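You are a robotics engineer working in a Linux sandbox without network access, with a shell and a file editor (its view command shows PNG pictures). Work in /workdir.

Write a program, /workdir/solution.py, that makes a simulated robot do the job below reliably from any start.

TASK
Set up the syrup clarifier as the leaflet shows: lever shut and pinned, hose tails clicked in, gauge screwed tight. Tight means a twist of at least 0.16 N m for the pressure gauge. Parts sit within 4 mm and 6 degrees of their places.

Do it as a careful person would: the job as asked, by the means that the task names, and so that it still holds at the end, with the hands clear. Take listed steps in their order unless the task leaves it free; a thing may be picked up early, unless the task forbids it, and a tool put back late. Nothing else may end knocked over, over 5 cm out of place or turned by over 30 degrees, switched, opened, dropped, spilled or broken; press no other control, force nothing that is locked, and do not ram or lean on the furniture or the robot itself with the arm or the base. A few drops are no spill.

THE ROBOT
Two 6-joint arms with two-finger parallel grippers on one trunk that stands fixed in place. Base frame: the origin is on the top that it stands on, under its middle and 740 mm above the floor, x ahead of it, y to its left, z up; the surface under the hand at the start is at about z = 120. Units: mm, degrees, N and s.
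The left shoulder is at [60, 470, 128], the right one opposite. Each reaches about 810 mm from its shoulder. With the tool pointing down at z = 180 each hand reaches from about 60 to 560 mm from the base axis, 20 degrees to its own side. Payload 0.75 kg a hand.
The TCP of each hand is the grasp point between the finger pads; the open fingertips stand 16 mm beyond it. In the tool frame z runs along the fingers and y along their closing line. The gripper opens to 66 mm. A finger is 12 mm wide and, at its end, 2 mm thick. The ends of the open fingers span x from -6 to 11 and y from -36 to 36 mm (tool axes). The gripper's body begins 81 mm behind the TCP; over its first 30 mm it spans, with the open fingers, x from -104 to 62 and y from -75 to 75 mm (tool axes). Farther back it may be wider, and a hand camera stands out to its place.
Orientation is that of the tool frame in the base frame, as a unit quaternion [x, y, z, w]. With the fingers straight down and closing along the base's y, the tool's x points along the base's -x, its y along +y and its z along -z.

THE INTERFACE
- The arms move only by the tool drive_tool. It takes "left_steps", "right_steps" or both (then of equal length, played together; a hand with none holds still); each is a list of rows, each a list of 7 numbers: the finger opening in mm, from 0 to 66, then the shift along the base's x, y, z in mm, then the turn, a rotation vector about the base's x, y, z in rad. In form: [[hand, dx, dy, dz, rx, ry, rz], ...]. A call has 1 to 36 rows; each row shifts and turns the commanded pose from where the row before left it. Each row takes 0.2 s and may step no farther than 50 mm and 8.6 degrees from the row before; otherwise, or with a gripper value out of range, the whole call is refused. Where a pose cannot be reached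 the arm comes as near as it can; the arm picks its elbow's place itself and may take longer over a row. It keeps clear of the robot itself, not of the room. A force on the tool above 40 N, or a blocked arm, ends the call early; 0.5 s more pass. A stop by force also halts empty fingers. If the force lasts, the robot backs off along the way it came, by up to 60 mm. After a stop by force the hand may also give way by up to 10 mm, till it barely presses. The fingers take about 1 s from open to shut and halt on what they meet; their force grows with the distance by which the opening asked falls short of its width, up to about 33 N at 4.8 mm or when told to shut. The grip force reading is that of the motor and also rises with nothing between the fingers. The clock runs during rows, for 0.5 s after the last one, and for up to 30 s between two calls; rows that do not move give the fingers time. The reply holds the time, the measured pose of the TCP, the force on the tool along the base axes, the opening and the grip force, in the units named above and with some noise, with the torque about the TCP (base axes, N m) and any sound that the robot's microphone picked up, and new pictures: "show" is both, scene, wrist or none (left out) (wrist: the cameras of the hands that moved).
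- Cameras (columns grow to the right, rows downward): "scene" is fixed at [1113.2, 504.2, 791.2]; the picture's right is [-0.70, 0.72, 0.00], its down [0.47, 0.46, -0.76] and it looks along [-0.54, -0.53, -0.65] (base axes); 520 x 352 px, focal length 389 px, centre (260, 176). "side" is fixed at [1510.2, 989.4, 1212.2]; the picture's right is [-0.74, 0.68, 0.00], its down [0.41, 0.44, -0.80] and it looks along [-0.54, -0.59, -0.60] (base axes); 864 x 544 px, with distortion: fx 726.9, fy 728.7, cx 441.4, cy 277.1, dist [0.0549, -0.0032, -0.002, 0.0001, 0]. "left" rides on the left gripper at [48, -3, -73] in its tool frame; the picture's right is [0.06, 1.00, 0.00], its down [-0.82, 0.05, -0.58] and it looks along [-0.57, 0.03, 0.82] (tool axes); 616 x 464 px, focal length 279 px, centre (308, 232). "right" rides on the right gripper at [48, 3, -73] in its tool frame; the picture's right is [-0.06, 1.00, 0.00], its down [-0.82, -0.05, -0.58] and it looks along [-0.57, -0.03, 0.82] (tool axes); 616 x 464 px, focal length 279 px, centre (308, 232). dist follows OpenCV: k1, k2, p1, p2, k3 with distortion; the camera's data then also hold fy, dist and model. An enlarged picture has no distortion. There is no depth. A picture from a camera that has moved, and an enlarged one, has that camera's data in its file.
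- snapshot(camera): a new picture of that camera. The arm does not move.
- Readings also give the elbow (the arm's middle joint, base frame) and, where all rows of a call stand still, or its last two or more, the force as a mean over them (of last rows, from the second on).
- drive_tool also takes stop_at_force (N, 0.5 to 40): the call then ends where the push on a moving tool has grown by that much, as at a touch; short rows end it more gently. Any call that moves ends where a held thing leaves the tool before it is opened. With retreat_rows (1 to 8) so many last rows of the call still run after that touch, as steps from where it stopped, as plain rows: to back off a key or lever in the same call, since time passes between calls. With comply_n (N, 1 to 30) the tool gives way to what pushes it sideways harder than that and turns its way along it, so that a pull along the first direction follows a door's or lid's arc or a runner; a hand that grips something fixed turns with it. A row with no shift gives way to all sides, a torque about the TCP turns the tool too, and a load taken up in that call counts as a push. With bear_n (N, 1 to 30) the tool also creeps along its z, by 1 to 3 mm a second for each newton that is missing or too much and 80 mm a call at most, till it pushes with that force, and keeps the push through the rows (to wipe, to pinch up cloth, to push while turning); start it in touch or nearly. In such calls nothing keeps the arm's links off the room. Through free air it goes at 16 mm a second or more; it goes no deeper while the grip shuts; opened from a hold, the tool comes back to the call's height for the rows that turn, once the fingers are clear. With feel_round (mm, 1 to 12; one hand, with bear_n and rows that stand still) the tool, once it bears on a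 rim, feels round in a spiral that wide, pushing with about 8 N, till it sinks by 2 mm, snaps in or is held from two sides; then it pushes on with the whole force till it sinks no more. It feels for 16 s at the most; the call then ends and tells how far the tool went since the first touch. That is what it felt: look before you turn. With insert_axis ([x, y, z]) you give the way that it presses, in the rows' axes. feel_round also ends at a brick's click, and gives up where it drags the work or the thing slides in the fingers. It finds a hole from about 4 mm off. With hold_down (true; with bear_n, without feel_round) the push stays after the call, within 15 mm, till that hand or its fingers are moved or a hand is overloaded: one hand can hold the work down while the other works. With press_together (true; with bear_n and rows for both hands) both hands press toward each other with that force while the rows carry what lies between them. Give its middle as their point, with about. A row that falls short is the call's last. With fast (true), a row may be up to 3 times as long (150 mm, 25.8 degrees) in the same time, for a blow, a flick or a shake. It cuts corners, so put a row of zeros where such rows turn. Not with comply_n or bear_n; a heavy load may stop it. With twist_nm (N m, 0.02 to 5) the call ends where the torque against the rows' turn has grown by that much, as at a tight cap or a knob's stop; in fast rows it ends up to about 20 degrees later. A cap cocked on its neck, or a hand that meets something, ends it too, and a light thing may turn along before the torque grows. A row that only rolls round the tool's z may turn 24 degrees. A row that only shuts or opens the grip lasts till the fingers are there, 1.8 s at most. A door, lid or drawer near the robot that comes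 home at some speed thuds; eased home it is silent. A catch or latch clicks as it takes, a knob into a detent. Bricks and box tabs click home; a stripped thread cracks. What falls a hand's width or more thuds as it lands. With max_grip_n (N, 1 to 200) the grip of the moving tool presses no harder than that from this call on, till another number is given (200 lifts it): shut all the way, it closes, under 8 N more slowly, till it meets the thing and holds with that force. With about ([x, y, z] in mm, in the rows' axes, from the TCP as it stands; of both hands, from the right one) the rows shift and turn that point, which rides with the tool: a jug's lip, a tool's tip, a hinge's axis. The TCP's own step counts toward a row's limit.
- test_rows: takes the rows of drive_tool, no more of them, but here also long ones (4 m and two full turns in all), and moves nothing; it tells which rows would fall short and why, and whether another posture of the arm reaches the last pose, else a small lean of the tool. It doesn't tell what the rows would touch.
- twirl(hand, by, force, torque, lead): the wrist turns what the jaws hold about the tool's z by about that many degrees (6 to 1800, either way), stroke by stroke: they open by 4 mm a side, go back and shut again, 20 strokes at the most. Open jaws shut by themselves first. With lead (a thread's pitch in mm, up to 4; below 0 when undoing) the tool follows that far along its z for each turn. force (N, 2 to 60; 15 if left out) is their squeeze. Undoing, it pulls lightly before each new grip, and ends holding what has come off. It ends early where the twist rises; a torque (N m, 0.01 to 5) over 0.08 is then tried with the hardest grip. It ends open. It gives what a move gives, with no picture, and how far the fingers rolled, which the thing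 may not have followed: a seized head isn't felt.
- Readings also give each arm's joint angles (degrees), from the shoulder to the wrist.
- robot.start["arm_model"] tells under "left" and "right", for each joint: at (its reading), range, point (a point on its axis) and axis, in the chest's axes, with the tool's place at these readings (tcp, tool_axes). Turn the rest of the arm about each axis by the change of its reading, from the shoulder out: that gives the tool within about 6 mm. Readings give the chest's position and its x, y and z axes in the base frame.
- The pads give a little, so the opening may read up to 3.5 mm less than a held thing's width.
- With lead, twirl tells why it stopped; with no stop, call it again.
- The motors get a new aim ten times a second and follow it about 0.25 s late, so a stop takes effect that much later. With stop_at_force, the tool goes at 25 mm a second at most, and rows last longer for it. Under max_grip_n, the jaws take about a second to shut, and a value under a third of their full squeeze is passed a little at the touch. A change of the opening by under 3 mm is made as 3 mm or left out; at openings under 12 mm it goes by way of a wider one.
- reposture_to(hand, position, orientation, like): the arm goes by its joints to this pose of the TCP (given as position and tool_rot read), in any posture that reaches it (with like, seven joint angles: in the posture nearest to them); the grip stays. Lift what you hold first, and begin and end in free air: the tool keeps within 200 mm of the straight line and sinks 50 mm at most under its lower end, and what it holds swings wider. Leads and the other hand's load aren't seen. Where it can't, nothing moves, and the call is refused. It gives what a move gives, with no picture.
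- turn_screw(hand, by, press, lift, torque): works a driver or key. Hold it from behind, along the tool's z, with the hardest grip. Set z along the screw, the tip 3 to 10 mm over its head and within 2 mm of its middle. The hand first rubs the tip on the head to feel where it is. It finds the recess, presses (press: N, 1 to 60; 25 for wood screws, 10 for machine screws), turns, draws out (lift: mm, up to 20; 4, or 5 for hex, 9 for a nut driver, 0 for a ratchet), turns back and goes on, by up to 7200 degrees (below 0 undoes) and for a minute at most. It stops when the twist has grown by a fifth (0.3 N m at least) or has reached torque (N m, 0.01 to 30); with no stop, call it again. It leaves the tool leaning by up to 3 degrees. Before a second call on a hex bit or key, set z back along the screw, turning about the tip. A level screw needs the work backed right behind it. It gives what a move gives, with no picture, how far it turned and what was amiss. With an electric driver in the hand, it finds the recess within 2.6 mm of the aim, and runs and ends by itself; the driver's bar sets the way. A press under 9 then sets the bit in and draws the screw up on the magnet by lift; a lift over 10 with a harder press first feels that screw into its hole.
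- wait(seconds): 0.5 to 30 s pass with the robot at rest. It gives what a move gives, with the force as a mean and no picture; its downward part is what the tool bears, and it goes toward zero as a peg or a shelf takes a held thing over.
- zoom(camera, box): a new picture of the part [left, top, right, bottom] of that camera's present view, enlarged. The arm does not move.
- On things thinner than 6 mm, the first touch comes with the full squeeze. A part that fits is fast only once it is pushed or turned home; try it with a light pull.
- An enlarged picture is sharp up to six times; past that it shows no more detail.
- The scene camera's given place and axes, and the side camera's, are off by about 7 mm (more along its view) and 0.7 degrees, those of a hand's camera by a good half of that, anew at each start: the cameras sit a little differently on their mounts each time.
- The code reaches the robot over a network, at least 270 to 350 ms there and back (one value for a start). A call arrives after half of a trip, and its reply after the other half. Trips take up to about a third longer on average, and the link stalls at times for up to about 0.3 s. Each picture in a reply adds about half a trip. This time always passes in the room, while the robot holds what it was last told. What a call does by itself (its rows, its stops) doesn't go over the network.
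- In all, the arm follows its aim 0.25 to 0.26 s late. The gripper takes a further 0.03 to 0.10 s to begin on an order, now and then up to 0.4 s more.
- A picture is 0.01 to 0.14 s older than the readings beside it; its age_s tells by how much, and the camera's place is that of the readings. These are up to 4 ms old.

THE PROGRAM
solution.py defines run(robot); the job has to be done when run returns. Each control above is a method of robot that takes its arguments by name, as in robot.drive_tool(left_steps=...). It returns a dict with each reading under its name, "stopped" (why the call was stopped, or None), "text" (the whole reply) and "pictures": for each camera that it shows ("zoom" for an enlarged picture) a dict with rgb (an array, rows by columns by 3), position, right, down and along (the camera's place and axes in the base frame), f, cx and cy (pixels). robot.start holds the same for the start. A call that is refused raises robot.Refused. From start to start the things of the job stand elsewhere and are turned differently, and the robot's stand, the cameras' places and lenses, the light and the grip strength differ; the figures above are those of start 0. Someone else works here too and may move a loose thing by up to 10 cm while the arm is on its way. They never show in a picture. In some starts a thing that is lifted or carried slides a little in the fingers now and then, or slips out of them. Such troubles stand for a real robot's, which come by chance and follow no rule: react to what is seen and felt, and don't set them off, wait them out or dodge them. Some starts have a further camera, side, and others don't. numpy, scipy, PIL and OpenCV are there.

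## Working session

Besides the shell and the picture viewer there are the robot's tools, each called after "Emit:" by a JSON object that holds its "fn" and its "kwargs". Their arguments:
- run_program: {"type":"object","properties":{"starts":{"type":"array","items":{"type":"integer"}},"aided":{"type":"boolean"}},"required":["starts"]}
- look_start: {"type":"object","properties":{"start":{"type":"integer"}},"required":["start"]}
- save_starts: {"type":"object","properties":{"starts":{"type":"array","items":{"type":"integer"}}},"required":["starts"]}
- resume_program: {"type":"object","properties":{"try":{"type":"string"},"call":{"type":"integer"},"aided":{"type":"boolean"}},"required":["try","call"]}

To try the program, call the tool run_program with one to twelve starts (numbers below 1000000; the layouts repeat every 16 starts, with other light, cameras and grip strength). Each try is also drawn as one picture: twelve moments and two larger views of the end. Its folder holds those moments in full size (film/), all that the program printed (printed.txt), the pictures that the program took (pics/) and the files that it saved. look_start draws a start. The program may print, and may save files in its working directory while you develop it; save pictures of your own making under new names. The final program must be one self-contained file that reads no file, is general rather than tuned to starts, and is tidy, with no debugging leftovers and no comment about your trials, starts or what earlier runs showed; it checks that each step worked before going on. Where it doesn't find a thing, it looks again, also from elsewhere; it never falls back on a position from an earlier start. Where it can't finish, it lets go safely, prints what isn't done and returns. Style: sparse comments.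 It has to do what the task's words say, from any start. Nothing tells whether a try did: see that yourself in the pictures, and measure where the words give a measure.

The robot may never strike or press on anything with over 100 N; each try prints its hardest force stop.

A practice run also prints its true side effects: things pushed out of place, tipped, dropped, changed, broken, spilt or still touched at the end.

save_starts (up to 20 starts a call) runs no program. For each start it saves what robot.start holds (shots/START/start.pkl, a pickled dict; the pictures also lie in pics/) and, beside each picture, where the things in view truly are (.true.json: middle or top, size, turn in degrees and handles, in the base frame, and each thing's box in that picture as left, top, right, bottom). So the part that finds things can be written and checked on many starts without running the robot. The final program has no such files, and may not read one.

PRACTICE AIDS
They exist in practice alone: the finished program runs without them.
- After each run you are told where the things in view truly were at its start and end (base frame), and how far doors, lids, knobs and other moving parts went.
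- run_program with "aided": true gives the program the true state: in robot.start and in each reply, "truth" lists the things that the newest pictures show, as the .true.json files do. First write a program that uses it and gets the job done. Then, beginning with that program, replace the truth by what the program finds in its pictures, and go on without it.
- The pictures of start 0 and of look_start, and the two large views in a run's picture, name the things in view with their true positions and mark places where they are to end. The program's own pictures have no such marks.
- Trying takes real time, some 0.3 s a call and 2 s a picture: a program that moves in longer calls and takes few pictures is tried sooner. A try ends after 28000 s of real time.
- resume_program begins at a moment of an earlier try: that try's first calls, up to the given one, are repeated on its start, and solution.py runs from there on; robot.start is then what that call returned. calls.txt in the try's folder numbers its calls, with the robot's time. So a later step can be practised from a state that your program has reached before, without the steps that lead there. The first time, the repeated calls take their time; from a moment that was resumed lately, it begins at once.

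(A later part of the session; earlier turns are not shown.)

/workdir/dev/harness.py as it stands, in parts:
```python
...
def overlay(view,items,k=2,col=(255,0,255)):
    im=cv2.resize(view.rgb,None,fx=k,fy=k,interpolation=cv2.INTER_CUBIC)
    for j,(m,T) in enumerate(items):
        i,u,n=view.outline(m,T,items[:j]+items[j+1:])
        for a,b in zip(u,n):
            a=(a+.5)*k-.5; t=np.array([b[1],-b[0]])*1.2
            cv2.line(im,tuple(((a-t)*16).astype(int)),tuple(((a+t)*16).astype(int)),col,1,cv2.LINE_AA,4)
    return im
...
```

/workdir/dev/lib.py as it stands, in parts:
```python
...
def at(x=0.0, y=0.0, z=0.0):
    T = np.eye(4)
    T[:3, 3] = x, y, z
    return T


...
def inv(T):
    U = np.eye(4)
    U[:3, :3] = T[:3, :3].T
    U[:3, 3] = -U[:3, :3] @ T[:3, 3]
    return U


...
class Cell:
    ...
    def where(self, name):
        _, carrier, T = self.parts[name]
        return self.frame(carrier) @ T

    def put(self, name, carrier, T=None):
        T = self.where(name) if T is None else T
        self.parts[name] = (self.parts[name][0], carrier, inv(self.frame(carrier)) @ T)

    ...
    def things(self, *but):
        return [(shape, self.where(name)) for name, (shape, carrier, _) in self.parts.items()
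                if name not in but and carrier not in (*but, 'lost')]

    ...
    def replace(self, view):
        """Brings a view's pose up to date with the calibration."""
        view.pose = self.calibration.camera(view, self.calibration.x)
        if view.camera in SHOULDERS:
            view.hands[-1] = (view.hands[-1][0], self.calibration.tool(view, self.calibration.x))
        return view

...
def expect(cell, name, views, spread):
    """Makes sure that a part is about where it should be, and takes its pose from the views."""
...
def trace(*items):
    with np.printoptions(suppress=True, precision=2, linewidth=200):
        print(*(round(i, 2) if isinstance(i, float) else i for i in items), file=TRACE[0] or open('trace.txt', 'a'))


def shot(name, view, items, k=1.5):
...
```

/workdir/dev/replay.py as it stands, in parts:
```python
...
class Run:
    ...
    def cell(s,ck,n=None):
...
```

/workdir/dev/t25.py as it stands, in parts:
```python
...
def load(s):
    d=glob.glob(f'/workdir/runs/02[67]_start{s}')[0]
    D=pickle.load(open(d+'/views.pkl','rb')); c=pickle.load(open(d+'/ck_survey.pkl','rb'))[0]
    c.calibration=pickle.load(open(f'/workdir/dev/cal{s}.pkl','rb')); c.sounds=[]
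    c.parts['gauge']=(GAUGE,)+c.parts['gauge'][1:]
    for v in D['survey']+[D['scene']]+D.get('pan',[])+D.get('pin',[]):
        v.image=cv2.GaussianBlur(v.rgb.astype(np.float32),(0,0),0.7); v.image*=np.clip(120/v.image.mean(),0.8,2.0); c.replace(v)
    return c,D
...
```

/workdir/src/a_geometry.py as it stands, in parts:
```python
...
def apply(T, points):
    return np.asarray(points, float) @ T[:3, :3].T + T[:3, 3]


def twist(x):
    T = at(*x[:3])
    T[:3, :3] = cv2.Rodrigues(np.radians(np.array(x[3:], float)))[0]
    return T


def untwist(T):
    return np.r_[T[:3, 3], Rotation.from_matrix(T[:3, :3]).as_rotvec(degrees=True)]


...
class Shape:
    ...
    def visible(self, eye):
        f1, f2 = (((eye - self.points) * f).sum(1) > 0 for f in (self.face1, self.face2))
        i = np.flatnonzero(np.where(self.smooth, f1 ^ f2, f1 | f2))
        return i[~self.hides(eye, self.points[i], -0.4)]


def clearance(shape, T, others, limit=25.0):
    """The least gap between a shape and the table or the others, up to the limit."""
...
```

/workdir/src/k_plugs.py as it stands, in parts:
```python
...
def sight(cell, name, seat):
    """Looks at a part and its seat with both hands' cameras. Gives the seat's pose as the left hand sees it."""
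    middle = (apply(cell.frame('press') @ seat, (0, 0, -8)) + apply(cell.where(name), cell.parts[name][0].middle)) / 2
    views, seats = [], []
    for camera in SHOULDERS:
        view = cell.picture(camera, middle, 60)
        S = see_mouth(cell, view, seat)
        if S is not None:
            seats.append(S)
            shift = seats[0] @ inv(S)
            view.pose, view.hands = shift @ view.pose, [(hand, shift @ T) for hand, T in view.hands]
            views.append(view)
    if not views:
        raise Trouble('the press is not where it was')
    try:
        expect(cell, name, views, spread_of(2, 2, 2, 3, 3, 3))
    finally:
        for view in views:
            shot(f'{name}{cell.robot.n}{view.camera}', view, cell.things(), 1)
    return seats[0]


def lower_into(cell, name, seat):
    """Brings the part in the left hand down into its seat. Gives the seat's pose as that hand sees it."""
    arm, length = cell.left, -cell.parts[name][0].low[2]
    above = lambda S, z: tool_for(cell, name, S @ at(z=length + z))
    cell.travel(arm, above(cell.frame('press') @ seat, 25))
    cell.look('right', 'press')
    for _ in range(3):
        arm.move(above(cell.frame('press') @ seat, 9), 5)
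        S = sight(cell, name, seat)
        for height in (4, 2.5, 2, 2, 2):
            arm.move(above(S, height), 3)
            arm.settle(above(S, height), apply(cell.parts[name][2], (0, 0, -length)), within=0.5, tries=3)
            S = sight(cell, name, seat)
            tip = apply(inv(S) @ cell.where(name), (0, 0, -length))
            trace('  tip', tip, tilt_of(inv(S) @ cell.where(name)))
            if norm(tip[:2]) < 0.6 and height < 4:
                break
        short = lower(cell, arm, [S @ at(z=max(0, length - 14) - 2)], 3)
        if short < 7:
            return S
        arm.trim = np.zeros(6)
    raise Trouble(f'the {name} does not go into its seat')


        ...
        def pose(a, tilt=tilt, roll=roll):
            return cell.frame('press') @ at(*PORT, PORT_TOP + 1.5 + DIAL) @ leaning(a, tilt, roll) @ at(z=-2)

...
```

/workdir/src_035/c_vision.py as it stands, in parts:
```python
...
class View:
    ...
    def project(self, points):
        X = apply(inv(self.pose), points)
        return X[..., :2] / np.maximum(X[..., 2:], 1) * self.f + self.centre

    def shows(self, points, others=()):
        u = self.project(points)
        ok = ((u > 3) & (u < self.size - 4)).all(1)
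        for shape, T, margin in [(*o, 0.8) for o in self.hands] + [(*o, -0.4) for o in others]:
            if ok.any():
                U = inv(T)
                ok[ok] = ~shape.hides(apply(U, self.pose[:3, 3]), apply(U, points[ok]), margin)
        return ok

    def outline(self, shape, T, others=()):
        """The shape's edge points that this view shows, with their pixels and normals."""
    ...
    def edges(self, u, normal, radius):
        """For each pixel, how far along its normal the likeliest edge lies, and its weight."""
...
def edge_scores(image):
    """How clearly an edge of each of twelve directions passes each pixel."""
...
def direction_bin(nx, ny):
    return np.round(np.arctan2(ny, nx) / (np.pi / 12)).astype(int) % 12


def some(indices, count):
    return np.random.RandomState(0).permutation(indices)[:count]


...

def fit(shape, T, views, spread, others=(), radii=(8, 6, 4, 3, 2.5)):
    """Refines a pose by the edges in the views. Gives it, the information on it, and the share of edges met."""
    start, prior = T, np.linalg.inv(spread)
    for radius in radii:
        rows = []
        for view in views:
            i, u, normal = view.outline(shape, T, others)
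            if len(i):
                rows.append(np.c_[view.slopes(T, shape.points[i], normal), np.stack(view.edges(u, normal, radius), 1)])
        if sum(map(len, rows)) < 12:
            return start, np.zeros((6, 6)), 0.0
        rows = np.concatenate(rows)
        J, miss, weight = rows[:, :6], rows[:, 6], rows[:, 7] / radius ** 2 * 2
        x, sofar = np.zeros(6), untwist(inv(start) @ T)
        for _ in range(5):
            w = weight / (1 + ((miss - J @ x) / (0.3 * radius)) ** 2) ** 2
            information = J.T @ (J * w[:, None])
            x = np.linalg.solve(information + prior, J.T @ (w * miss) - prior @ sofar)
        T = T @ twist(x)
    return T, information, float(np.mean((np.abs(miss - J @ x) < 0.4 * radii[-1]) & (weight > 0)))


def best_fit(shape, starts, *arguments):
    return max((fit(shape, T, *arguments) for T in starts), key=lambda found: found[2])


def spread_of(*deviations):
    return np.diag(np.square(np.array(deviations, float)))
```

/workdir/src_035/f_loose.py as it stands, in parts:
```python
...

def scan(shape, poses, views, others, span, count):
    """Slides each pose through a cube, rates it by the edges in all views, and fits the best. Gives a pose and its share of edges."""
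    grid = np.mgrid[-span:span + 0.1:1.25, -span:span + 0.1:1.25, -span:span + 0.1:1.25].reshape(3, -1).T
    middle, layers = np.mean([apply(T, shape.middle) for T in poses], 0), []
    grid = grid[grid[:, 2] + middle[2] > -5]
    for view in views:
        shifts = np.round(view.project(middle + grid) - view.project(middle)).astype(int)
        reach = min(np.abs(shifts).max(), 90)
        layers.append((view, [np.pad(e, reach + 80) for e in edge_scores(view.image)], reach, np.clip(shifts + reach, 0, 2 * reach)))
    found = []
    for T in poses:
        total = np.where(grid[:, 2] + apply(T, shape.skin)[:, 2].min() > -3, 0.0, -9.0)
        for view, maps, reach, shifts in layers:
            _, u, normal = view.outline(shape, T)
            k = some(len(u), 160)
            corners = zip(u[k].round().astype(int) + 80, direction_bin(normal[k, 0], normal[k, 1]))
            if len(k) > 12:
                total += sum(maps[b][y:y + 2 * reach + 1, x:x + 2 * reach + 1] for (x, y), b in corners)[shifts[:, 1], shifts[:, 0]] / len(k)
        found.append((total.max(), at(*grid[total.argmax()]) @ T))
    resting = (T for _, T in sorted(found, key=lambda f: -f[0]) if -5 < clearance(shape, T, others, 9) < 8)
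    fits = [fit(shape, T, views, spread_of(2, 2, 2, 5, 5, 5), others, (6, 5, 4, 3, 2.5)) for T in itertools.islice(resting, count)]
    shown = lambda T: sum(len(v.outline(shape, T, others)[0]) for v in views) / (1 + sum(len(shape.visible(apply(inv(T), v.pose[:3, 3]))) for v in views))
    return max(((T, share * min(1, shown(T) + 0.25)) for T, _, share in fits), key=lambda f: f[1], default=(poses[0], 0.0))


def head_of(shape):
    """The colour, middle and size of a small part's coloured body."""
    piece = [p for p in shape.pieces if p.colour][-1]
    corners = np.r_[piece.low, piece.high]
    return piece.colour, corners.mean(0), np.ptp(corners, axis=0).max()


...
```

```bash
cd /workdir; rm /tmp/pressitems*.pkl; python3 - <<'E'
import re
p='src/f_loose.py'; s=open(p).read()
a=s.index('def scan('); b=s.index('def head_of')
s=s[:a]+'''def scan(shape, poses, views, others, span, count):
    """Searches round the poses for one in which the part rests on something. Gives it and its share of edges."""
    resting = (T for T in slide(shape, poses, views, span) if -5 < clearance(shape, T, others, 9) < 8)
    fits = [fit(shape, T, views, spread_of(2, 2, 2, 5, 5, 5), others, (6, 5, 4, 3, 2.5)) for T in itertools.islice(resting, count)]
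    shown = lambda T: sum(len(v.outline(shape, T, others)[0]) for v in views) / (1 + sum(len(shape.visible(apply(inv(T), v.pose[:3, 3]))) for v in views))
    return max(((T, share * min(1, shown(T) + 0.25)) for T, _, share in fits), key=lambda f: f[1], default=(poses[0], 0.0))


'''+s[b:]
open(p,'w').write(s)
p='src/c_vision.py'; s=open(p).read()
a=s.index('def fit(')
s=s[:a]+'''def slide(shape, poses, views, span, step=1.25, others=None):
    """Shifts each pose through a cube to where it best meets the edges in all views. Gives the results, best first."""
    grid = np.mgrid[-span:span + 0.1:step, -span:span + 0.1:step, -span:span + 0.1:step].reshape(3, -1).T
    middle, layers = np.mean([apply(T, shape.middle) for T in poses], 0), []
    grid = grid[grid[:, 2] + middle[2] > -5]
    for view in views:
        shifts = np.round(view.project(middle + grid) - view.project(middle)).astype(int)
        reach = min(np.abs(shifts).max(), 90)
        layers.append((view, [np.pad(e, reach + 80) for e in edge_scores(view.image)], reach, np.clip(shifts + reach, 0, 2 * reach)))
    found = []
    for T in poses:
        total = np.where(grid[:, 2] + apply(T, shape.skin)[:, 2].min() > -3, 0.0, -9.0)
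        for view, maps, reach, shifts in layers:
            _, u, normal = view.outline(shape, T, others or ())
            k = some(len(u), 160)
            corners = zip(u[k].round().astype(int) + 80, direction_bin(normal[k, 0], normal[k, 1]))
            if len(k) > 12:
                total += sum(maps[b][y:y + 2 * reach + 1, x:x + 2 * reach + 1] for (x, y), b in corners)[shifts[:, 1], shifts[:, 0]] / len(k)
        found.append((total.max(), at(*grid[total.argmax()]) @ T))
    return [T for _, T in sorted(found, key=lambda f: -f[0])]


'''.replace('others=None','others=()').replace('others or ()','others')+s[a:]
open(p,'w').write(s)
p='src/k_plugs.py'; s=open(p).read()
a=s.index("    try:\n        expect(cell, name, views"); b=s.index("def lower_into")
s=s[:a]+'''    shape, T, others = cell.parts[name][0], cell.where(name), cell.things(name)
    turns = [T @ twist((0, 0, 0, *(T[:3, :3].T @ cell.left.pose[:3, 1]) * a)) for a in (0, -5, 5, -10, 10)]
    U, _, share = best_fit(shape, [T] + slide(shape, turns, views, 8, 0.5, others)[:3], views, spread_of(2, 2, 2, 3, 3, 3), others)
    trace('refit', name, share, untwist(inv(T) @ U))
    if share > 0.4:
        cell.put(name, cell.parts[name][1], U)
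    for view in views:
        shot(f'{name}{cell.robot.n}{view.camera}', view, cell.things(), 1)
    return seats[0]


'''+s[b:]
open(p,'w').write(s)
E
python3 dev/build.py; cd dev; (OMP_NUM_THREADS=1 python3 t52.py a 50 53 54 57 > /tmp/a.txt &  OMP_NUM_THREADS=1 python3 t52.py b 51 55 56 58 59 > /tmp/b.txt; wait); cat /tmp/a.txt | cut -c1-130
```

```text
== 50 pin
596 H tip [ 3.8  0.8 10. ] tip-tool [ -5.1  -0.1 -42. ] tilt 1.3 l 0.63 0.95 r 0.55 0.97 part 0.78 3.0s
602 H tip [ 2.2 -0.9  5.5] tip-tool [ -4.9   0.2 -41.5] tilt 1.1 l 0.61 0.93 r 0.55 0.88 part 0.72 2.9s
608 H tip [-0.3  0.   1.8] tip-tool [ -7.3   0.9 -40.8] tilt 1.7 l 0.63 0.97 r 0.51 0.91 part 0.69 2.9s
613 H tip [0.8 3.2 8.7] tip-tool [ -7.    0.7 -40.2] tilt 3.0 l 0.61 0.95 r 0.54 0.95 part 0.65 2.9s
619 H tip [0.5 2.2 1.6] tip-tool [ -6.5   0.9 -41.1] tilt 1.1 l 0.65 0.9 r 0.54 0.93 part 0.75 2.8s
625 H tip [-0.4 -1.1  2.7] tip-tool [ -6.7   0.4 -41.2] tilt 1.1 l 0.59 0.9 r 0.56 0.89 part 0.75 2.8s
631 H tip [0.7 0.7 2.6] tip-tool [ -5.9   0.1 -41.4] tilt 0.6 l 0.62 0.89 r 0.54 0.9 part 0.69 2.9s
636 H tip [1.  0.1 2.1] tip-tool [ -5.3  -0.1 -41.3] tilt 2.0 l 0.62 0.9 r 0.55 0.9 part 0.81 2.9s
654 FREE tip [  0.7  -0.3 -24.1] tip-tool [-41.3   3.  -72.2] tilt 1.2 l 0.62 0.97 r 0.5 0.96 part 0.72 3.4s
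== 50 red
669 H tip [0.8 4.1 9. ] tip-tool [ -8.2   3.1 -30.5] tilt 0.8 l 0.68 0.79 r 0.64 0.8 part 0.53 3.0s
675 H tip [-0.5  0.1  5.9] tip-tool [ -8.6   1.5 -30. ] tilt 1.9 l 0.63 0.77 r 0.63 0.75 part 0.77 2.7s
681 H tip [-0.1 -0.6  3.2] tip-tool [ -8.1   2.4 -30.5] tilt 0.5 l 0.64 0.77 r 0.63 0.74 part 0.7 2.7s
687 H tip [ 0.2 -1.4  4.8] tip-tool [ -7.5  -0.2 -30.3] tilt 1.4 l 0.65 0.67 r 0.6 0.74 part 0.57 2.7s
693 H tip [ 2.5 -1.5  5.8] tip-tool [ -6.8  -0.7 -30.5] tilt 1.0 l 0.64 0.66 r 0.63 0.78 part 0.52 2.7s
699 H tip [3.3 1.  0.7] tip-tool [ -7.1   2.5 -31.3] tilt 3.0 l 0.61 0.65 r 0.62 0.67 part 0.5 2.8s
705 H tip [1.7 1.9 8.9] tip-tool [ -9.4   2.7 -29.1] tilt 3.4 l 0.63 0.76 r 0.61 0.82 part 0.7 2.8s
711 H tip [ 2.8 -0.7  2.5] tip-tool [ -6.9   2.1 -31.6] tilt 0.9 l 0.64 0.73 r 0.62 0.8 part 0.62 2.8s
717 H tip [2.4 1.3 3.1] tip-tool [ -7.    2.9 -30.6] tilt 0.4 l 0.66 0.81 r 0.6 0.74 part 0.78 2.8s
723 H tip [3.2 1.9 8.2] tip-tool [ -7.    2.5 -31. ] tilt 1.1 l 0.67 0.75 r 0.64 0.78 part 0.77 2.7s
729 H tip [0.7 2.  4.7] tip-tool [ -7.4   3.  -30.9] tilt 0.4 l 0.65 0.8 r 0.63 0.71 part 0.72 2.7s
732 H tip [0.8 0.  2.3] tip-tool [ -6.7   3.  -31. ] tilt 0.9 l 0.64 0.79 r 0.62 0.81 part 0.68 2.7s
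738 H tip [1.5 1.5 5.2] tip-tool [ -7.1   2.2 -31.1] tilt 0.9 l 0.65 0.8 r 0.62 0.71 part 0.75 2.7s
744 H tip [0.4 2.2 4.2] tip-tool [ -7.2   2.7 -31. ] tilt 1.0 l 0.67 0.68 r 0.63 0.74 part 0.62 2.6s
750 H tip [0.9 1.3 2.8] tip-tool [ -7.2   2.9 -30.5] tilt 0.2 l 0.63 0.79 r 0.59 0.72 part 0.62 2.6s
== 53 pin
525 H tip [-2.3  0.5 10.2] tip-tool [-11.1   4.2 -35.6] tilt 0.7 l 0.56 0.99 r 0.65 0.9 part 0.75 2.7s
531 H tip [-0.2  0.7  5.4] tip-tool [-11.    4.2 -34.3] tilt 0.4 l 0.57 1.0 r 0.64 0.88 part 0.69 2.7s
537 H tip [-0.2  0.   1.9] tip-tool [-10.8   3.8 -34.5] tilt 0.3 l 0.56 0.97 r 0.63 0.88 part 0.75 2.7s
543 H tip [0.9 3.8 2.7] tip-tool [-10.8   4.3 -34.2] tilt 1.1 l 0.57 0.96 r 0.64 0.84 part 0.79 2.6s
549 H tip [2.1 1.9 0.7] tip-tool [-10.3   3.5 -35.2] tilt 0.9 l 0.54 0.98 r 0.65 0.89 part 0.62 2.6s
554 H tip [0.1 0.9 2. ] tip-tool [-10.8   3.5 -35.8] tilt 0.4 l 0.55 0.96 r 0.65 0.87 part 0.82 2.5s
571 FREE tip [ -1.1  -0.2 -24.4] tip-tool [-50.6  20.4 -53.7] tilt 1.7 l 0.48 1.0 r 0.58 0.86 part 0.61 2.9s
== 53 red
587 H tip [-2.7  0.4 10.5] tip-tool [ -7.8  -2.  -30.7] tilt 2.0 l 0.61 0.66 r 0.59 0.96 part 0.57 2.6s
593 H tip [2.4 0.9 4.9] tip-tool [ -7.6  -1.5 -30.1] tilt 1.3 l 0.61 0.78 r 0.59 0.91 part 0.69 2.5s
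599 H tip [ 3.6 -1.3  1.3] tip-tool [ -7.4  -2.8 -30.5] tilt 1.7 l 0.62 0.65 r 0.55 0.89 part 0.59 2.4s
605 H tip [3.  0.4 0.9] tip-tool [ -7.3  -3.  -29.8] tilt 1.9 l 0.58 0.53 r 0.58 0.91 part 0.56 2.6s
611 H tip [3.2 1.4 2.9] tip-tool [ -7.6  -1.  -30. ] tilt 1.2 l 0.55 0.74 r 0.55 0.87 part 0.69 2.4s
617 H tip [ 0.5 -2.4  9.1] tip-tool [ -8.   -1.8 -29.4] tilt 2.1 l 0.64 0.79 r 0.64 0.94 part 0.62 2.6s
623 H tip [1.9 1.2 3. ] tip-tool [ -7.   -2.9 -30. ] tilt 1.2 l 0.57 0.56 r 0.56 0.92 part 0.6 2.6s
629 H tip [2.7 2.4 2.5] tip-tool [ -7.6  -1.7 -30.3] tilt 0.9 l 0.56 0.55 r 0.55 0.84 part 0.57 2.6s
635 H tip [ 2.2 -1.1  2.5] tip-tool [ -7.5  -2.8 -30.7] tilt 1.3 l 0.61 0.54 r 0.58 0.95 part 0.59 2.6s
641 H tip [ 2.5 -0.3  3. ] tip-tool [ -7.2  -2.7 -29.9] tilt 1.1 l 0.59 0.59 r 0.55 0.89 part 0.59 2.6s
646 H tip [-0.1 -0.3  8.8] tip-tool [ -7.9  -1.6 -29.5] tilt 1.0 l 0.62 0.81 r 0.59 0.94 part 0.61 2.4s
651 H tip [2.8 0.7 3.2] tip-tool [ -6.7  -1.9 -31.1] tilt 1.4 l 0.59 0.55 r 0.58 0.92 part 0.61 2.5s
657 H tip [2.9 0.3 3.9] tip-tool [ -7.7  -2.6 -29.1] tilt 0.3 l 0.62 0.63 r 0.58 0.9 part 0.53 2.3s
663 H tip [2.2 0.4 0.8] tip-tool [ -7.2  -2.6 -29.6] tilt 1.5 l 0.6 0.55 r 0.57 0.88 part 0.55 2.6s
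669 H tip [ 2.5  1.1 -0.1] tip-tool [ -7.2  -1.6 -31.3] tilt 2.2 l 0.57 0.75 r 0.55 0.81 part 0.66 2.6s
686 FREE tip [ 0.  -0.  -9.9] tip-tool [-42.9  -5.  -55.1] tilt 0.5 l 0.48 0.58 r 0.58 0.77 part 0.81 3.2s
713 H tip [-0.2  2.5 11.6] tip-tool [ -7.6   0.6 -29.5] tilt 2.3 l 0.63 0.81 r 0.56 0.78 part 0.48 2.7s
718 H tip [-0.1  0.9  4.7] tip-tool [ -7.9  -0.4 -29.7] tilt 2.5 l 0.6 0.78 r 0.53 0.69 part 0.67 2.6s
724 H tip [1.3 0.8 3.7] tip-tool [ -6.6  -1.9 -29.5] tilt 0.4 l 0.59 0.57 r 0.55 0.83 part 0.56 2.6s
730 H tip [-0.1 -1.   8.7] tip-tool [ -6.6  -1.4 -29.2] tilt 1.0 l 0.61 0.77 r 0.55 0.84 part 0.62 2.6s
736 H tip [-0.   0.1  4.1] tip-tool [ -6.7  -1.1 -30.3] tilt 1.8 l 0.59 0.78 r 0.54 0.79 part 0.67 2.6s
742 H tip [1.8 0.6 3.7] tip-tool [ -7.1  -1.6 -30.3] tilt 1.4 l 0.6 0.55 r 0.53 0.81 part 0.61 2.7s
748 H tip [ 1.   1.3 -0.8] tip-tool [ -6.7  -1.4 -30. ] tilt 0.4 l 0.6 0.77 r 0.54 0.78 part 0.68 2.7s
754 H tip [0.9 0.9 4.4] tip-tool [ -6.8  -1.8 -29.6] tilt 1.0 l 0.59 0.79 r 0.54 0.82 part 0.72 2.7s
761 H tip [-1.2 -0.   9.3] tip-tool [ -7.2  -1.9 -28.2] tilt 1.9 l 0.59 0.72 r 0.57 0.78 part 0.67 2.8s
767 H tip [-0.8  1.2  7. ] tip-tool [ -7.7  -1.  -29.3] tilt 2.1 l 0.63 0.8 r 0.55 0.84 part 0.71 2.8s
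773 H tip [1.9 1.8 2.4] tip-tool [ -6.7  -1.7 -29.8] tilt 0.4 l 0.58 0.75 r 0.53 0.84 part 0.65 2.7s
779 H tip [2.3 1.  1.3] tip-tool [ -5.5  -1.5 -30.4] tilt 0.7 l 0.56 0.79 r 0.54 0.84 part 0.69 2.7s
794 FREE tip [-0.7 -0.4 -9.9] tip-tool [-41.4  -8.  -60.3] tilt 1.2 l 0.47 0.69 r 0.52 0.88 part 0.71 3.1s
== 53 blue
809 H tip [0.7 3.  9.2] tip-tool [ -4.5  -0.4 -31.1] tilt 0.8 l 0.6 0.89 r 0.61 0.84 part 0.51 3.3s
815 H tip [2.5 1.3 2.7] tip-tool [ -4.   -0.9 -31. ] tilt 1.8 l 0.62 0.88 r 0.58 0.78 part 0.59 3.0s
821 H tip [3.3 1.9 4.5] tip-tool [ -4.4  -1.4 -30.5] tilt 1.5 l 0.61 0.85 r 0.61 0.8 part 0.58 3.1s
827 H tip [1.2 0.5 3.1] tip-tool [ -4.2  -0.7 -31.1] tilt 1.4 l 0.6 0.89 r 0.6 0.77 part 0.57 3.1s
833 H tip [ 2.4 -1.4  1.4] tip-tool [ -4.   -0.4 -30.8] tilt 1.7 l 0.59 0.85 r 0.59 0.78 part 0.55 3.1s
839 H tip [ 2.5 -1.1  2.9] tip-tool [ -4.3  -1.  -30.9] tilt 1.6 l 0.6 0.88 r 0.6 0.75 part 0.59 3.1s
853 FREE tip [  0.5  -0.2 -11.3] tip-tool [-33.7  -7.5 -65.1] tilt 0.3 l 0.52 0.79 r 0.54 0.72 part 0.67 3.6s
== 53 gauge
869 H tip [0.7 0.9 5.6] tip-tool [ -4.5  -1.3 -54.3] tilt 0.5 l 0.69 0.74 r 0.6 0.6 part 0.56 2.9s
== 54 pin
571 H tip [-0.   0.8 11.4] tip-tool [ -7.4   0.1 -41.9] tilt 0.3 l 0.68 1.0 r 0.63 0.95 part 0.73 2.9s
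577 H tip [-1.2  1.   5.3] tip-tool [ -7.    1.6 -42.4] tilt 1.2 l 0.69 0.95 r 0.61 0.97 part 0.73 2.6s
583 H tip [-0.5 -0.2  2.8] tip-tool [ -7.4  -0.1 -42. ] tilt 0.1 l 0.69 0.9 r 0.6 0.97 part 0.65 2.8s
589 H tip [-0.3  0.7  9.6] tip-tool [ -7.7   0.5 -40.9] tilt 0.5 l 0.67 0.95 r 0.59 0.93 part 0.7 2.7s
595 H tip [ 1.4 -1.   2.8] tip-tool [ -7.   -0.4 -41.6] tilt 0.8 l 0.67 0.94 r 0.62 0.94 part 0.68 2.8s
601 H tip [ 0.9 -0.1  2. ] tip-tool [ -7.    0.4 -42.6] tilt 0.7 l 0.67 0.94 r 0.61 0.95 part 0.76 2.8s
605 H tip [-0.1 -0.5  2.7] tip-tool [ -7.2   0.1 -42.3] tilt 0.3 l 0.67 0.93 r 0.62 0.95 part 0.7 2.8s
611 H tip [1.1 0.8 8. ] tip-tool [ -6.8  -0.1 -41.9] tilt 1.1 l 0.69 0.97 r 0.6 0.91 part 0.61 2.8s
617 H tip [0.  0.8 1.9] tip-tool [ -6.9  -0.1 -42.3] tilt 1.3 l 0.67 0.86 r 0.62 0.96 part 0.68 2.7s
623 H tip [0.2 0.4 0.8] tip-tool [ -7.1   0.1 -41.9] tilt 0.7 l 0.68 0.92 r 0.6 0.95 part 0.7 2.7s
641 FREE tip [ -0.1  -0.5 -24.2] tip-tool [-45.3   2.6 -75.2] tilt 0.7 l 0.67 0.94 r 0.51 0.93 part 0.77 3.1s
== 54 red
656 H tip [1.5 3.8 9.6] tip-tool [ -8.    1.2 -29.7] tilt 0.6 l 0.68 0.82 r 0.62 0.88 part 0.59 2.7s
662 H tip [0.7 1.7 5.1] tip-tool [ -8.    1.  -28.8] tilt 0.8 l 0.66 0.74 r 0.65 0.86 part 0.73 2.5s
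668 H tip [1.6 1.6 2.8] tip-tool [ -7.8   1.1 -28.9] tilt 0.8 l 0.7 0.69 r 0.65 0.92 part 0.68 2.6s
674 H tip [-0.3  2.1  1.5] tip-tool [ -7.9   1.8 -28.9] tilt 1.1 l 0.64 0.74 r 0.64 0.83 part 0.69 2.6s
680 H tip [0.2 1.1 1.9] tip-tool [ -8.1   2.1 -29. ] tilt 1.8 l 0.62 0.7 r 0.66 0.87 part 0.58 2.6s
686 H tip [2.1 1.5 4. ] tip-tool [ -7.5   0.7 -28.8] tilt 1.0 l 0.63 0.72 r 0.66 0.9 part 0.68 2.5s
702 FREE tip [  0.2   0.1 -11. ] tip-tool [-42.9  -5.1 -61.4] tilt 0.4 l 0.65 0.52 r 0.64 0.7 part 0.62 2.9s
== 54 blue
721 H tip [-0.5  2.6 10.7] tip-tool [ -6.1   1.  -31. ] tilt 2.7 l 0.75 0.87 r 0.68 0.85 part 0.61 3.1s
727 H tip [ 0.9 -0.3  5.6] tip-tool [ -4.7   1.8 -30.4] tilt 0.3 l 0.73 0.85 r 0.67 0.88 part 0.55 2.9s
733 H tip [1.8 0.3 2.9] tip-tool [ -4.    1.2 -30. ] tilt 1.2 l 0.68 0.82 r 0.65 0.76 part 0.54 3.0s
739 H tip [2.5 2.5 6.5] tip-tool [ -3.6   1.  -30.1] tilt 0.7 l 0.71 0.86 r 0.66 0.82 part 0.5 3.0s
745 H tip [-0.1  1.6  6.6] tip-tool [ -5.5   1.2 -30. ] tilt 2.7 l 0.72 0.86 r 0.68 0.79 part 0.51 2.9s
751 H tip [-0.9  0.8 -0.3] tip-tool [ -5.7   0.7 -31. ] tilt 2.4 l 0.71 0.8 r 0.67 0.81 part 0.56 2.9s
757 H tip [ 0.3 -1.8  4.5] tip-tool [ -3.7   1.  -31. ] tilt 1.1 l 0.75 0.85 r 0.69 0.81 part 0.61 3.0s
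763 H tip [ 1.7 -0.6  2.2] tip-tool [ -3.4   1.2 -29.8] tilt 1.0 l 0.71 0.84 r 0.66 0.81 part 0.55 3.0s
769 H tip [ 2.9 -0.8  1.5] tip-tool [ -2.4   0.5 -29.7] tilt 2.2 l 0.73 0.83 r 0.67 0.85 part 0.5 3.1s
774 H tip [3.  1.5 7.5] tip-tool [ -2.6   0.2 -29.5] tilt 1.7 l 0.74 0.86 r 0.68 0.87 part 0.51 3.1s
780 H tip [1.  0.1 4.5] tip-tool [ -2.9   0.8 -30.5] tilt 2.0 l 0.71 0.86 r 0.68 0.81 part 0.53 3.1s
786 H tip [ 2.9 -0.4  3.5] tip-tool [ -3.    0.8 -29.4] tilt 2.0 l 0.75 0.85 r 0.7 0.8 part 0.48 3.1s
792 H tip [ 1.4 -0.2  3.4] tip-tool [ -3.4   0.7 -30.6] tilt 1.4 l 0.74 0.87 r 0.65 0.83 part 0.51 3.1s
798 H tip [ 0.3 -0.1  2.3] tip-tool [ -4.6   1.1 -30.5] tilt 2.0 l 0.73 0.83 r 0.67 0.84 part 0.48 3.1s
840 H tip [-0.6  0.1 10.7] tip-tool [ -6.6   3.4 -31.4] tilt 1.0 l 0.78 0.9 r 0.61 0.81 part 0.71 3.0s
846 H tip [-2.3 -0.6  1.5] tip-tool [ -7.2   2.3 -30.7] tilt 0.5 l 0.79 0.85 r 0.6 0.65 part 0.78 3.0s
852 H tip [0.7 0.6 2.5] tip-tool [ -7.1   2.7 -30.8] tilt 0.4 l 0.8 0.86 r 0.59 0.73 part 0.79 3.0s
856 H tip [ 0.5 -0.   1.8] tip-tool [ -6.7   2.6 -30.7] tilt 0.4 l 0.8 0.85 r 0.61 0.69 part 0.78 2.9s
863 H tip [-1.2 -0.2  6.9] tip-tool [ -7.2   2.4 -30.6] tilt 0.9 l 0.78 0.85 r 0.62 0.78 part 0.53 2.9s
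869 H tip [-1.1  0.4  2.9] tip-tool [ -6.8   2.7 -30.7] tilt 0.3 l 0.79 0.84 r 0.6 0.7 part 0.77 3.0s
875 H tip [-0.6  1.   2.7] tip-tool [ -7.2   2.9 -30.9] tilt 0.9 l 0.77 0.85 r 0.6 0.68 part 0.71 3.0s
881 H tip [-2.7 -0.4 -0.1] tip-tool [ -6.    2.2 -33.1] tilt 1.5 l 0.78 0.81 r 0.61 0.7 part 0.65 3.1s
887 H tip [-2.  -0.8  3. ] tip-tool [ -7.2   2.4 -32.8] tilt 0.1 l 0.78 0.88 r 0.62 0.68 part 0.58 3.0s
893 H tip [-0.7  0.2 -1.2] tip-tool [ -6.4   2.9 -33.1] tilt 0.4 l 0.8 0.83 r 0.6 0.67 part 0.74 3.1s
908 FREE tip [  0.   -0.1 -11.1] tip-tool [-48.8   9.  -66.4] tilt 0.4 l 0.78 0.75 r 0.58 0.75 part 0.73 3.6s
== 54 gauge
926 H tip [ 0.2 -0.4 11.4] tip-tool [ -7.8  -1.7 -52. ] tilt 1.6 l 0.71 0.97 r 0.64 0.62 part 0.64 3.3s
932 H tip [-1.7 -1.3  4.9] tip-tool [-10.7  -2.7 -50.4] tilt 3.6 l 0.63 0.68 r 0.64 0.68 part 0.62 2.9s
938 H tip [-3.6 -8.   2.7] tip-tool [-11.2  -6.2 -49.5] tilt 4.4 l 0.55 0.77 r 0.64 0.65 part 0.66 2.8s
943 H tip [-5.4 -5.3  3.7] tip-tool [-14.7  -9.3 -48.1] tilt 10.9 l 0.44 0.62 r 0.62 0.67 part 0.65 2.9s
961 H tip [7.4 1.1 8.9] tip-tool [ -4.7  -0.7 -48.6] tilt 5.9 l 0.68 0.78 r 0.66 0.66 part 0.63 3.0s
967 H tip [-0.8 -0.8  1.8] tip-tool [-10.6  -3.6 -51.6] tilt 3.7 l 0.5 0.8 r 0.63 0.62 part 0.59 3.0s
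973 H tip [0.7 3.1 1.4] tip-tool [ -6.2   1.  -52.1] tilt 5.4 l 0.71 0.81 r 0.62 0.63 part 0.6 3.0s
977 H tip [0.3 1.4 3.8] tip-tool [ -6.7  -0.9 -51.2] tilt 2.6 l 0.52 0.75 r 0.65 0.65 part 0.64 3.0s
983 H tip [ 0.5 -0.2  3.8] tip-tool [ -7.4  -2.3 -50.8] tilt 0.7 l 0.53 0.82 r 0.64 0.66 part 0.64 3.0s
989 H tip [-0.5  2.  -0.2] tip-tool [ -8.7  -1.5 -51.2] tilt 3.0 l 0.53 0.79 r 0.68 0.58 part 0.65 3.2s
1004 FREE tip [ 0.6  0.7 -4.8] tip-tool [-45.1 -30.3 -70.3] tilt 0.8 l 0.62 0.58 r 0.58 0.74 part 0.6 3.9s
== 57 pin
564 H tip [-2.  -0.9 10.9] tip-tool [ -5.9  -0.2 -44.1] tilt 3.8 l 0.65 1.0 r 0.52 0.86 part 0.67 2.9s
570 H tip [-1.7 -0.8  5.3] tip-tool [ -4.2   0.8 -42.9] tilt 1.9 l 0.69 0.99 r 0.53 0.88 part 0.73 2.8s
576 H tip [-1.   0.1  2.5] tip-tool [ -3.6   0.7 -43. ] tilt 0.6 l 0.71 0.99 r 0.52 0.86 part 0.76 2.8s
582 H tip [-0.4 -0.3  1. ] tip-tool [ -3.    0.7 -43.4] tilt 0.6 l 0.72 1.0 r 0.52 0.93 part 0.71 2.8s
599 FREE tip [  0.3   0.1 -24.2] tip-tool [-24.1  -8.2 -80.6] tilt 0.3 l 0.62 1.0 r 0.53 0.92 part 0.74 3.1s
== 57 red
616 H tip [ 2.4  2.  10.6] tip-tool [ -6.1  -1.6 -29.1] tilt 0.9 l 0.67 0.76 r 0.69 0.91 part 0.56 2.7s
622 H tip [-0.3  1.1  2.8] tip-tool [ -6.   -0.9 -28.2] tilt 0.2 l 0.65 0.71 r 0.67 0.87 part 0.82 2.7s
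628 H tip [-0.2  0.4 -0.3] tip-tool [ -6.6  -1.4 -28.5] tilt 0.4 l 0.67 0.69 r 0.69 0.9 part 0.68 2.8s
633 H tip [2.  1.2 4.8] tip-tool [ -6.1  -1.3 -27.9] tilt 0.3 l 0.68 0.71 r 0.68 0.89 part 0.58 2.9s
639 H tip [1.  0.4 0. ] tip-tool [ -6.3  -1.2 -28.5] tilt 0.3 l 0.66 0.7 r 0.68 0.89 part 0.7 2.8s
645 H tip [0.3 1.  1. ] tip-tool [ -6.9  -1.  -27.3] tilt 0.3 l 0.66 0.71 r 0.68 0.91 part 0.74 2.8s
651 H tip [0.2 0.6 1.9] tip-tool [ -6.8  -1.2 -29.1] tilt 1.2 l 0.65 0.7 r 0.68 0.86 part 0.54 2.6s
665 FREE tip [  0.3  -0.4 -11.1] tip-tool [-37.8 -17.5 -60.1] tilt 0.7 l 0.6 0.72 r 0.66 0.86 part 0.53 3.1s
== 57 blue
682 H tip [ 2.3  3.  11.4] tip-tool [ -3.8   0.6 -29.8] tilt 0.6 l 0.65 0.9 r 0.61 0.72 part 0.52 3.0s
688 H tip [1.2 2.2 4.4] tip-tool [ -3.4   1.4 -29.6] tilt 1.8 l 0.64 0.84 r 0.66 0.67 part 0.65 2.7s
694 H tip [ 1.2 -1.1  1.9] tip-tool [ -3.8   0.3 -30.4] tilt 0.5 l 0.59 0.76 r 0.62 0.67 part 0.52 2.8s
700 H tip [ 1.9 -0.5  2.9] tip-tool [ -2.9   1.6 -28.4] tilt 2.3 l 0.59 0.74 r 0.65 0.67 part 0.47 2.8s
706 H tip [ 2.2  1.6 -0.1] tip-tool [ -2.4   1.5 -29.5] tilt 2.4 l 0.61 0.7 r 0.63 0.64 part 0.51 2.8s
712 H tip [ 1.2  1.7 -0.6] tip-tool [ -2.9   1.  -29.4] tilt 1.3 l 0.61 0.82 r 0.63 0.68 part 0.62 2.9s
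726 FREE tip [ -0.1  -0.  -11.1] tip-tool [-31.4  -8.1 -65.4] tilt 0.4 l 0.63 0.81 r 0.57 0.62 part 0.75 3.4s
== 57 gauge
750 H tip [-1.2  0.9  7.4] tip-tool [ -2.   -1.3 -47.6] tilt 0.5 l 0.29 0.78 r 0.75 0.85 part 0.54 2.9s
756 H tip [-0.8 -2.4  6.1] tip-tool [ -3.   -0.3 -47. ] tilt 1.7 l 0.86 0.89 r 0.75 0.83 part 0.58 3.0s
762 H tip [-1.4  1.1  7.4] tip-tool [ -3.2  -2.9 -45.5] tilt 0.8 l 0.93 1.0 r 0.7 0.89 part 0.51 2.8s
768 H tip [6.6 3.9 3.1] tip-tool [  3.7   1.5 -44.5] tilt 10.0 l 0.9 0.93 r 0.7 0.91 part 0.54 3.1s
774 H tip [-0.3 -0.6  2.2] tip-tool [ -3.7  -2.  -47.2] tilt 2.5 l 0.96 1.0 r 0.68 0.88 part 0.58 3.1s
785 H tip [ 1.1 -1.2  3.4] tip-tool [ -1.4  -2.2 -47.7] tilt 1.5 l 0.91 0.92 r 0.71 0.85 part 0.51 2.7s
791 H tip [ 1.5 -0.   4.5] tip-tool [ -0.7  -1.1 -48.1] tilt 2.3 l 0.79 0.84 r 0.74 0.9 part 0.62 3.1s
796 H tip [ 1.3 -0.2  3.6] tip-tool [ -0.5  -2.  -47.8] tilt 2.9 l 0.74 0.81 r 0.72 0.82 part 0.54 2.9s
802 H tip [5.4 2.6 4. ] tip-tool [  1.7   0.3 -46.6] tilt 5.9 l 0.84 0.78 r 0.73 0.95 part 0.49 3.1s
806 H tip [0.3 0.5 2.3] tip-tool [ -1.8  -1.5 -47.6] tilt 0.8 l 0.96 0.86 r 0.72 0.9 part 0.58 2.9s
812 H tip [-1.1  1.5  3.6] tip-tool [ -0.8  -0.9 -48.5] tilt 1.7 l 0.85 0.89 r 0.73 0.92 part 0.57 2.6s
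824 FREE tip [-0.5  0.4 -5. ] tip-tool [-34.4 -23.8 -70. ] tilt 1.1 l 0.47 0.77 r 0.61 0.86 part 0.68 3.6s
```

```bash
cd /workdir/dev; grep -A14 gauge /tmp/b.txt | grep -v -E "^--" | cut -c1-130 | awk '/==/{p=($3=="gauge")} p'; cat > t54.py <<'E'
from replay import *
S=pickle.load(open('/tmp/sighta.pkl','rb'))+pickle.load(open('/tmp/sightb.pkl','rb'))
name=sys.argv[1]; shape={'gauge':GAUGE,'pin':PIN,'red':TAILS['red'],'blue':TAILS['blue']}[name]
S=[e for e in S if e['name']==name and e['views']]
ims=[]
for e in S[int(sys.argv[2])::int(sys.argv[3])][:4]:
    print(e['s'],e['n'])
    for v in e['views']:
        im=overlay(v,[(shape,e['X'])],1,(0,255,255)); ims.append(im[:,80:540])
cv2.imwrite('/workdir/pics/a.png',np.vstack([np.hstack(ims[i:i+4]) for i in range(0,len(ims),4)])[...,::-1])
E
python3 t54.py gauge 0 5
```

```text
== 51 gauge
794 H tip [1.8 3.4 6.4] tip-tool [  0.8  -0.4 -55. ] tilt 10.4 l 1.0 0.97 r 0.65 0.72 part 0.5 3.1s
800 H tip [5.2 5.  6.3] tip-tool [ -0.4  -0.3 -55. ] tilt 10.5 l 1.0 0.96 r 0.64 0.7 part 0.49 2.7s
806 H tip [ 9.8  6.2 -1.9] tip-tool [  2.5   2.7 -57.4] tilt 13.5 l 0.77 0.81 r 0.65 0.62 part 0.46 3.1s
812 H tip [12.9  5.9  5. ] tip-tool [  6.    2.7 -56.4] tilt 18.2 l 0.83 0.85 r 0.62 0.74 part 0.52 3.3s
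818 H tip [8.8 5.9 1.8] tip-tool [  2.4   2.4 -57.1] tilt 13.6 l 0.82 0.83 r 0.61 0.67 part 0.5 3.3s
830 FREE tip [-0.6  0.1 -5.2] tip-tool [-35.3 -20.2 -83.8] tilt 0.5 l 0.53 0.78 r 0.54 0.72 part 0.52 3.8s
== 55 gauge
1308 H tip [-4.9  2.   6.5] tip-tool [ -6.8   0.3 -53.4] tilt 0.1 l 0.83 0.87 r 0.74 0.86 part 0.61 2.9s
1314 H tip [0.4 0.3 6. ] tip-tool [ -8.4   0.4 -52.7] tilt 1.6 l 0.9 0.89 r 0.72 0.84 part 0.71 2.5s
1320 H tip [0.5 1.8 2. ] tip-tool [ -7.3   0.5 -52.7] tilt 0.5 l 0.77 0.88 r 0.68 0.73 part 0.66 2.5s
1326 H tip [ 0.2 -0.6  0.8] tip-tool [ -7.    0.5 -52.8] tilt 0.4 l 0.86 0.87 r 0.7 0.77 part 0.66 2.5s
1331 H tip [0.  0.3 0.9] tip-tool [ -6.7   0.5 -53.8] tilt 0.7 l 0.82 0.87 r 0.7 0.77 part 0.61 2.6s
1343 FREE tip [ 0.8  1.  -4.9] tip-tool [-41.1  -9.1 -77.5] tilt 1.2 l 0.57 0.81 r 0.64 0.94 part 0.66 3.5s
== 56 gauge
785 H tip [-1.8 -0.4  4.4] tip-tool [ -6.2   0.5 -54.1] tilt 0.7 l 0.84 0.82 r 0.69 0.82 part 0.58 2.9s
791 H tip [0.  0.8 5.6] tip-tool [ -4.9   0.4 -53.6] tilt 0.2 l 0.81 0.81 r 0.69 0.84 part 0.61 2.7s
797 H tip [-1.2  1.2  4. ] tip-tool [ -6.2   0.8 -53.5] tilt 0.5 l 0.81 0.83 r 0.72 0.79 part 0.58 2.7s
803 H tip [2.4 0.1 1.7] tip-tool [ -4.4   0.5 -53. ] tilt 1.6 l 0.76 0.78 r 0.7 0.71 part 0.54 2.7s
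808 H tip [0.4 0.  0.6] tip-tool [ -6.1   0.6 -54.8] tilt 0.6 l 0.78 0.75 r 0.7 0.74 part 0.57 2.7s
820 FREE tip [-0.8  0.4 -5.1] tip-tool [-46.3   0.9 -71.8] tilt 0.6 l 0.5 0.58 r 0.6 0.78 part 0.6 3.5s
848 H tip [-1.9 -0.9  6.4] tip-tool [ -7.6   0.3 -52.5] tilt 4.0 l 0.8 0.83 r 0.67 0.82 part 0.59 2.6s
854 H tip [0.6 1.2 6.1] tip-tool [ -4.3   1.1 -52.1] tilt 1.0 l 0.8 0.8 r 0.68 0.77 part 0.56 2.6s
860 H tip [0.7 1.2 2.5] tip-tool [ -3.4   2.  -51.1] tilt 1.8 l 0.78 0.8 r 0.69 0.68 part 0.54 2.6s
865 H tip [ 0.6 -0.3  1.7] tip-tool [ -2.5   1.6 -52. ] tilt 2.2 l 0.81 0.79 r 0.71 0.72 part 0.57 2.5s
877 FREE tip [-0.6  0.1 -5.2] tip-tool [-41.3  -0.7 -75.2] tilt 0.5 l 0.53 0.65 r 0.58 0.74 part 0.63 3.4s
== 58 gauge
917 H tip [-2.2 -1.4 10.8] tip-tool [ -5.7  -5.  -51.4] tilt 1.3 l 0.79 0.88 r 0.63 0.76 part 0.59 3.4s
923 H tip [-0.9  1.4  4.6] tip-tool [ -5.6  -4.1 -51.4] tilt 1.8 l 0.72 0.81 r 0.64 0.74 part 0.58 3.1s
929 H tip [0.6 0.2 4.5] tip-tool [ -4.6  -4.  -49.9] tilt 1.5 l 0.74 0.84 r 0.65 0.73 part 0.64 3.2s
942 FREE tip [-2.9 -1.5 -4.6] tip-tool [-40.3 -28.3 -71.1] tilt 4.6 l 0.56 0.71 r 0.6 0.68 part 0.64 3.7s
== 59 gauge
743 H tip [-3.9 -3.1 10.8] tip-tool [ -5.9  -2.8 -52. ] tilt 0.5 l 0.94 0.97 r 0.77 0.78 part 0.58 3.0s
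54 926
57 762
51 812
56 808
```

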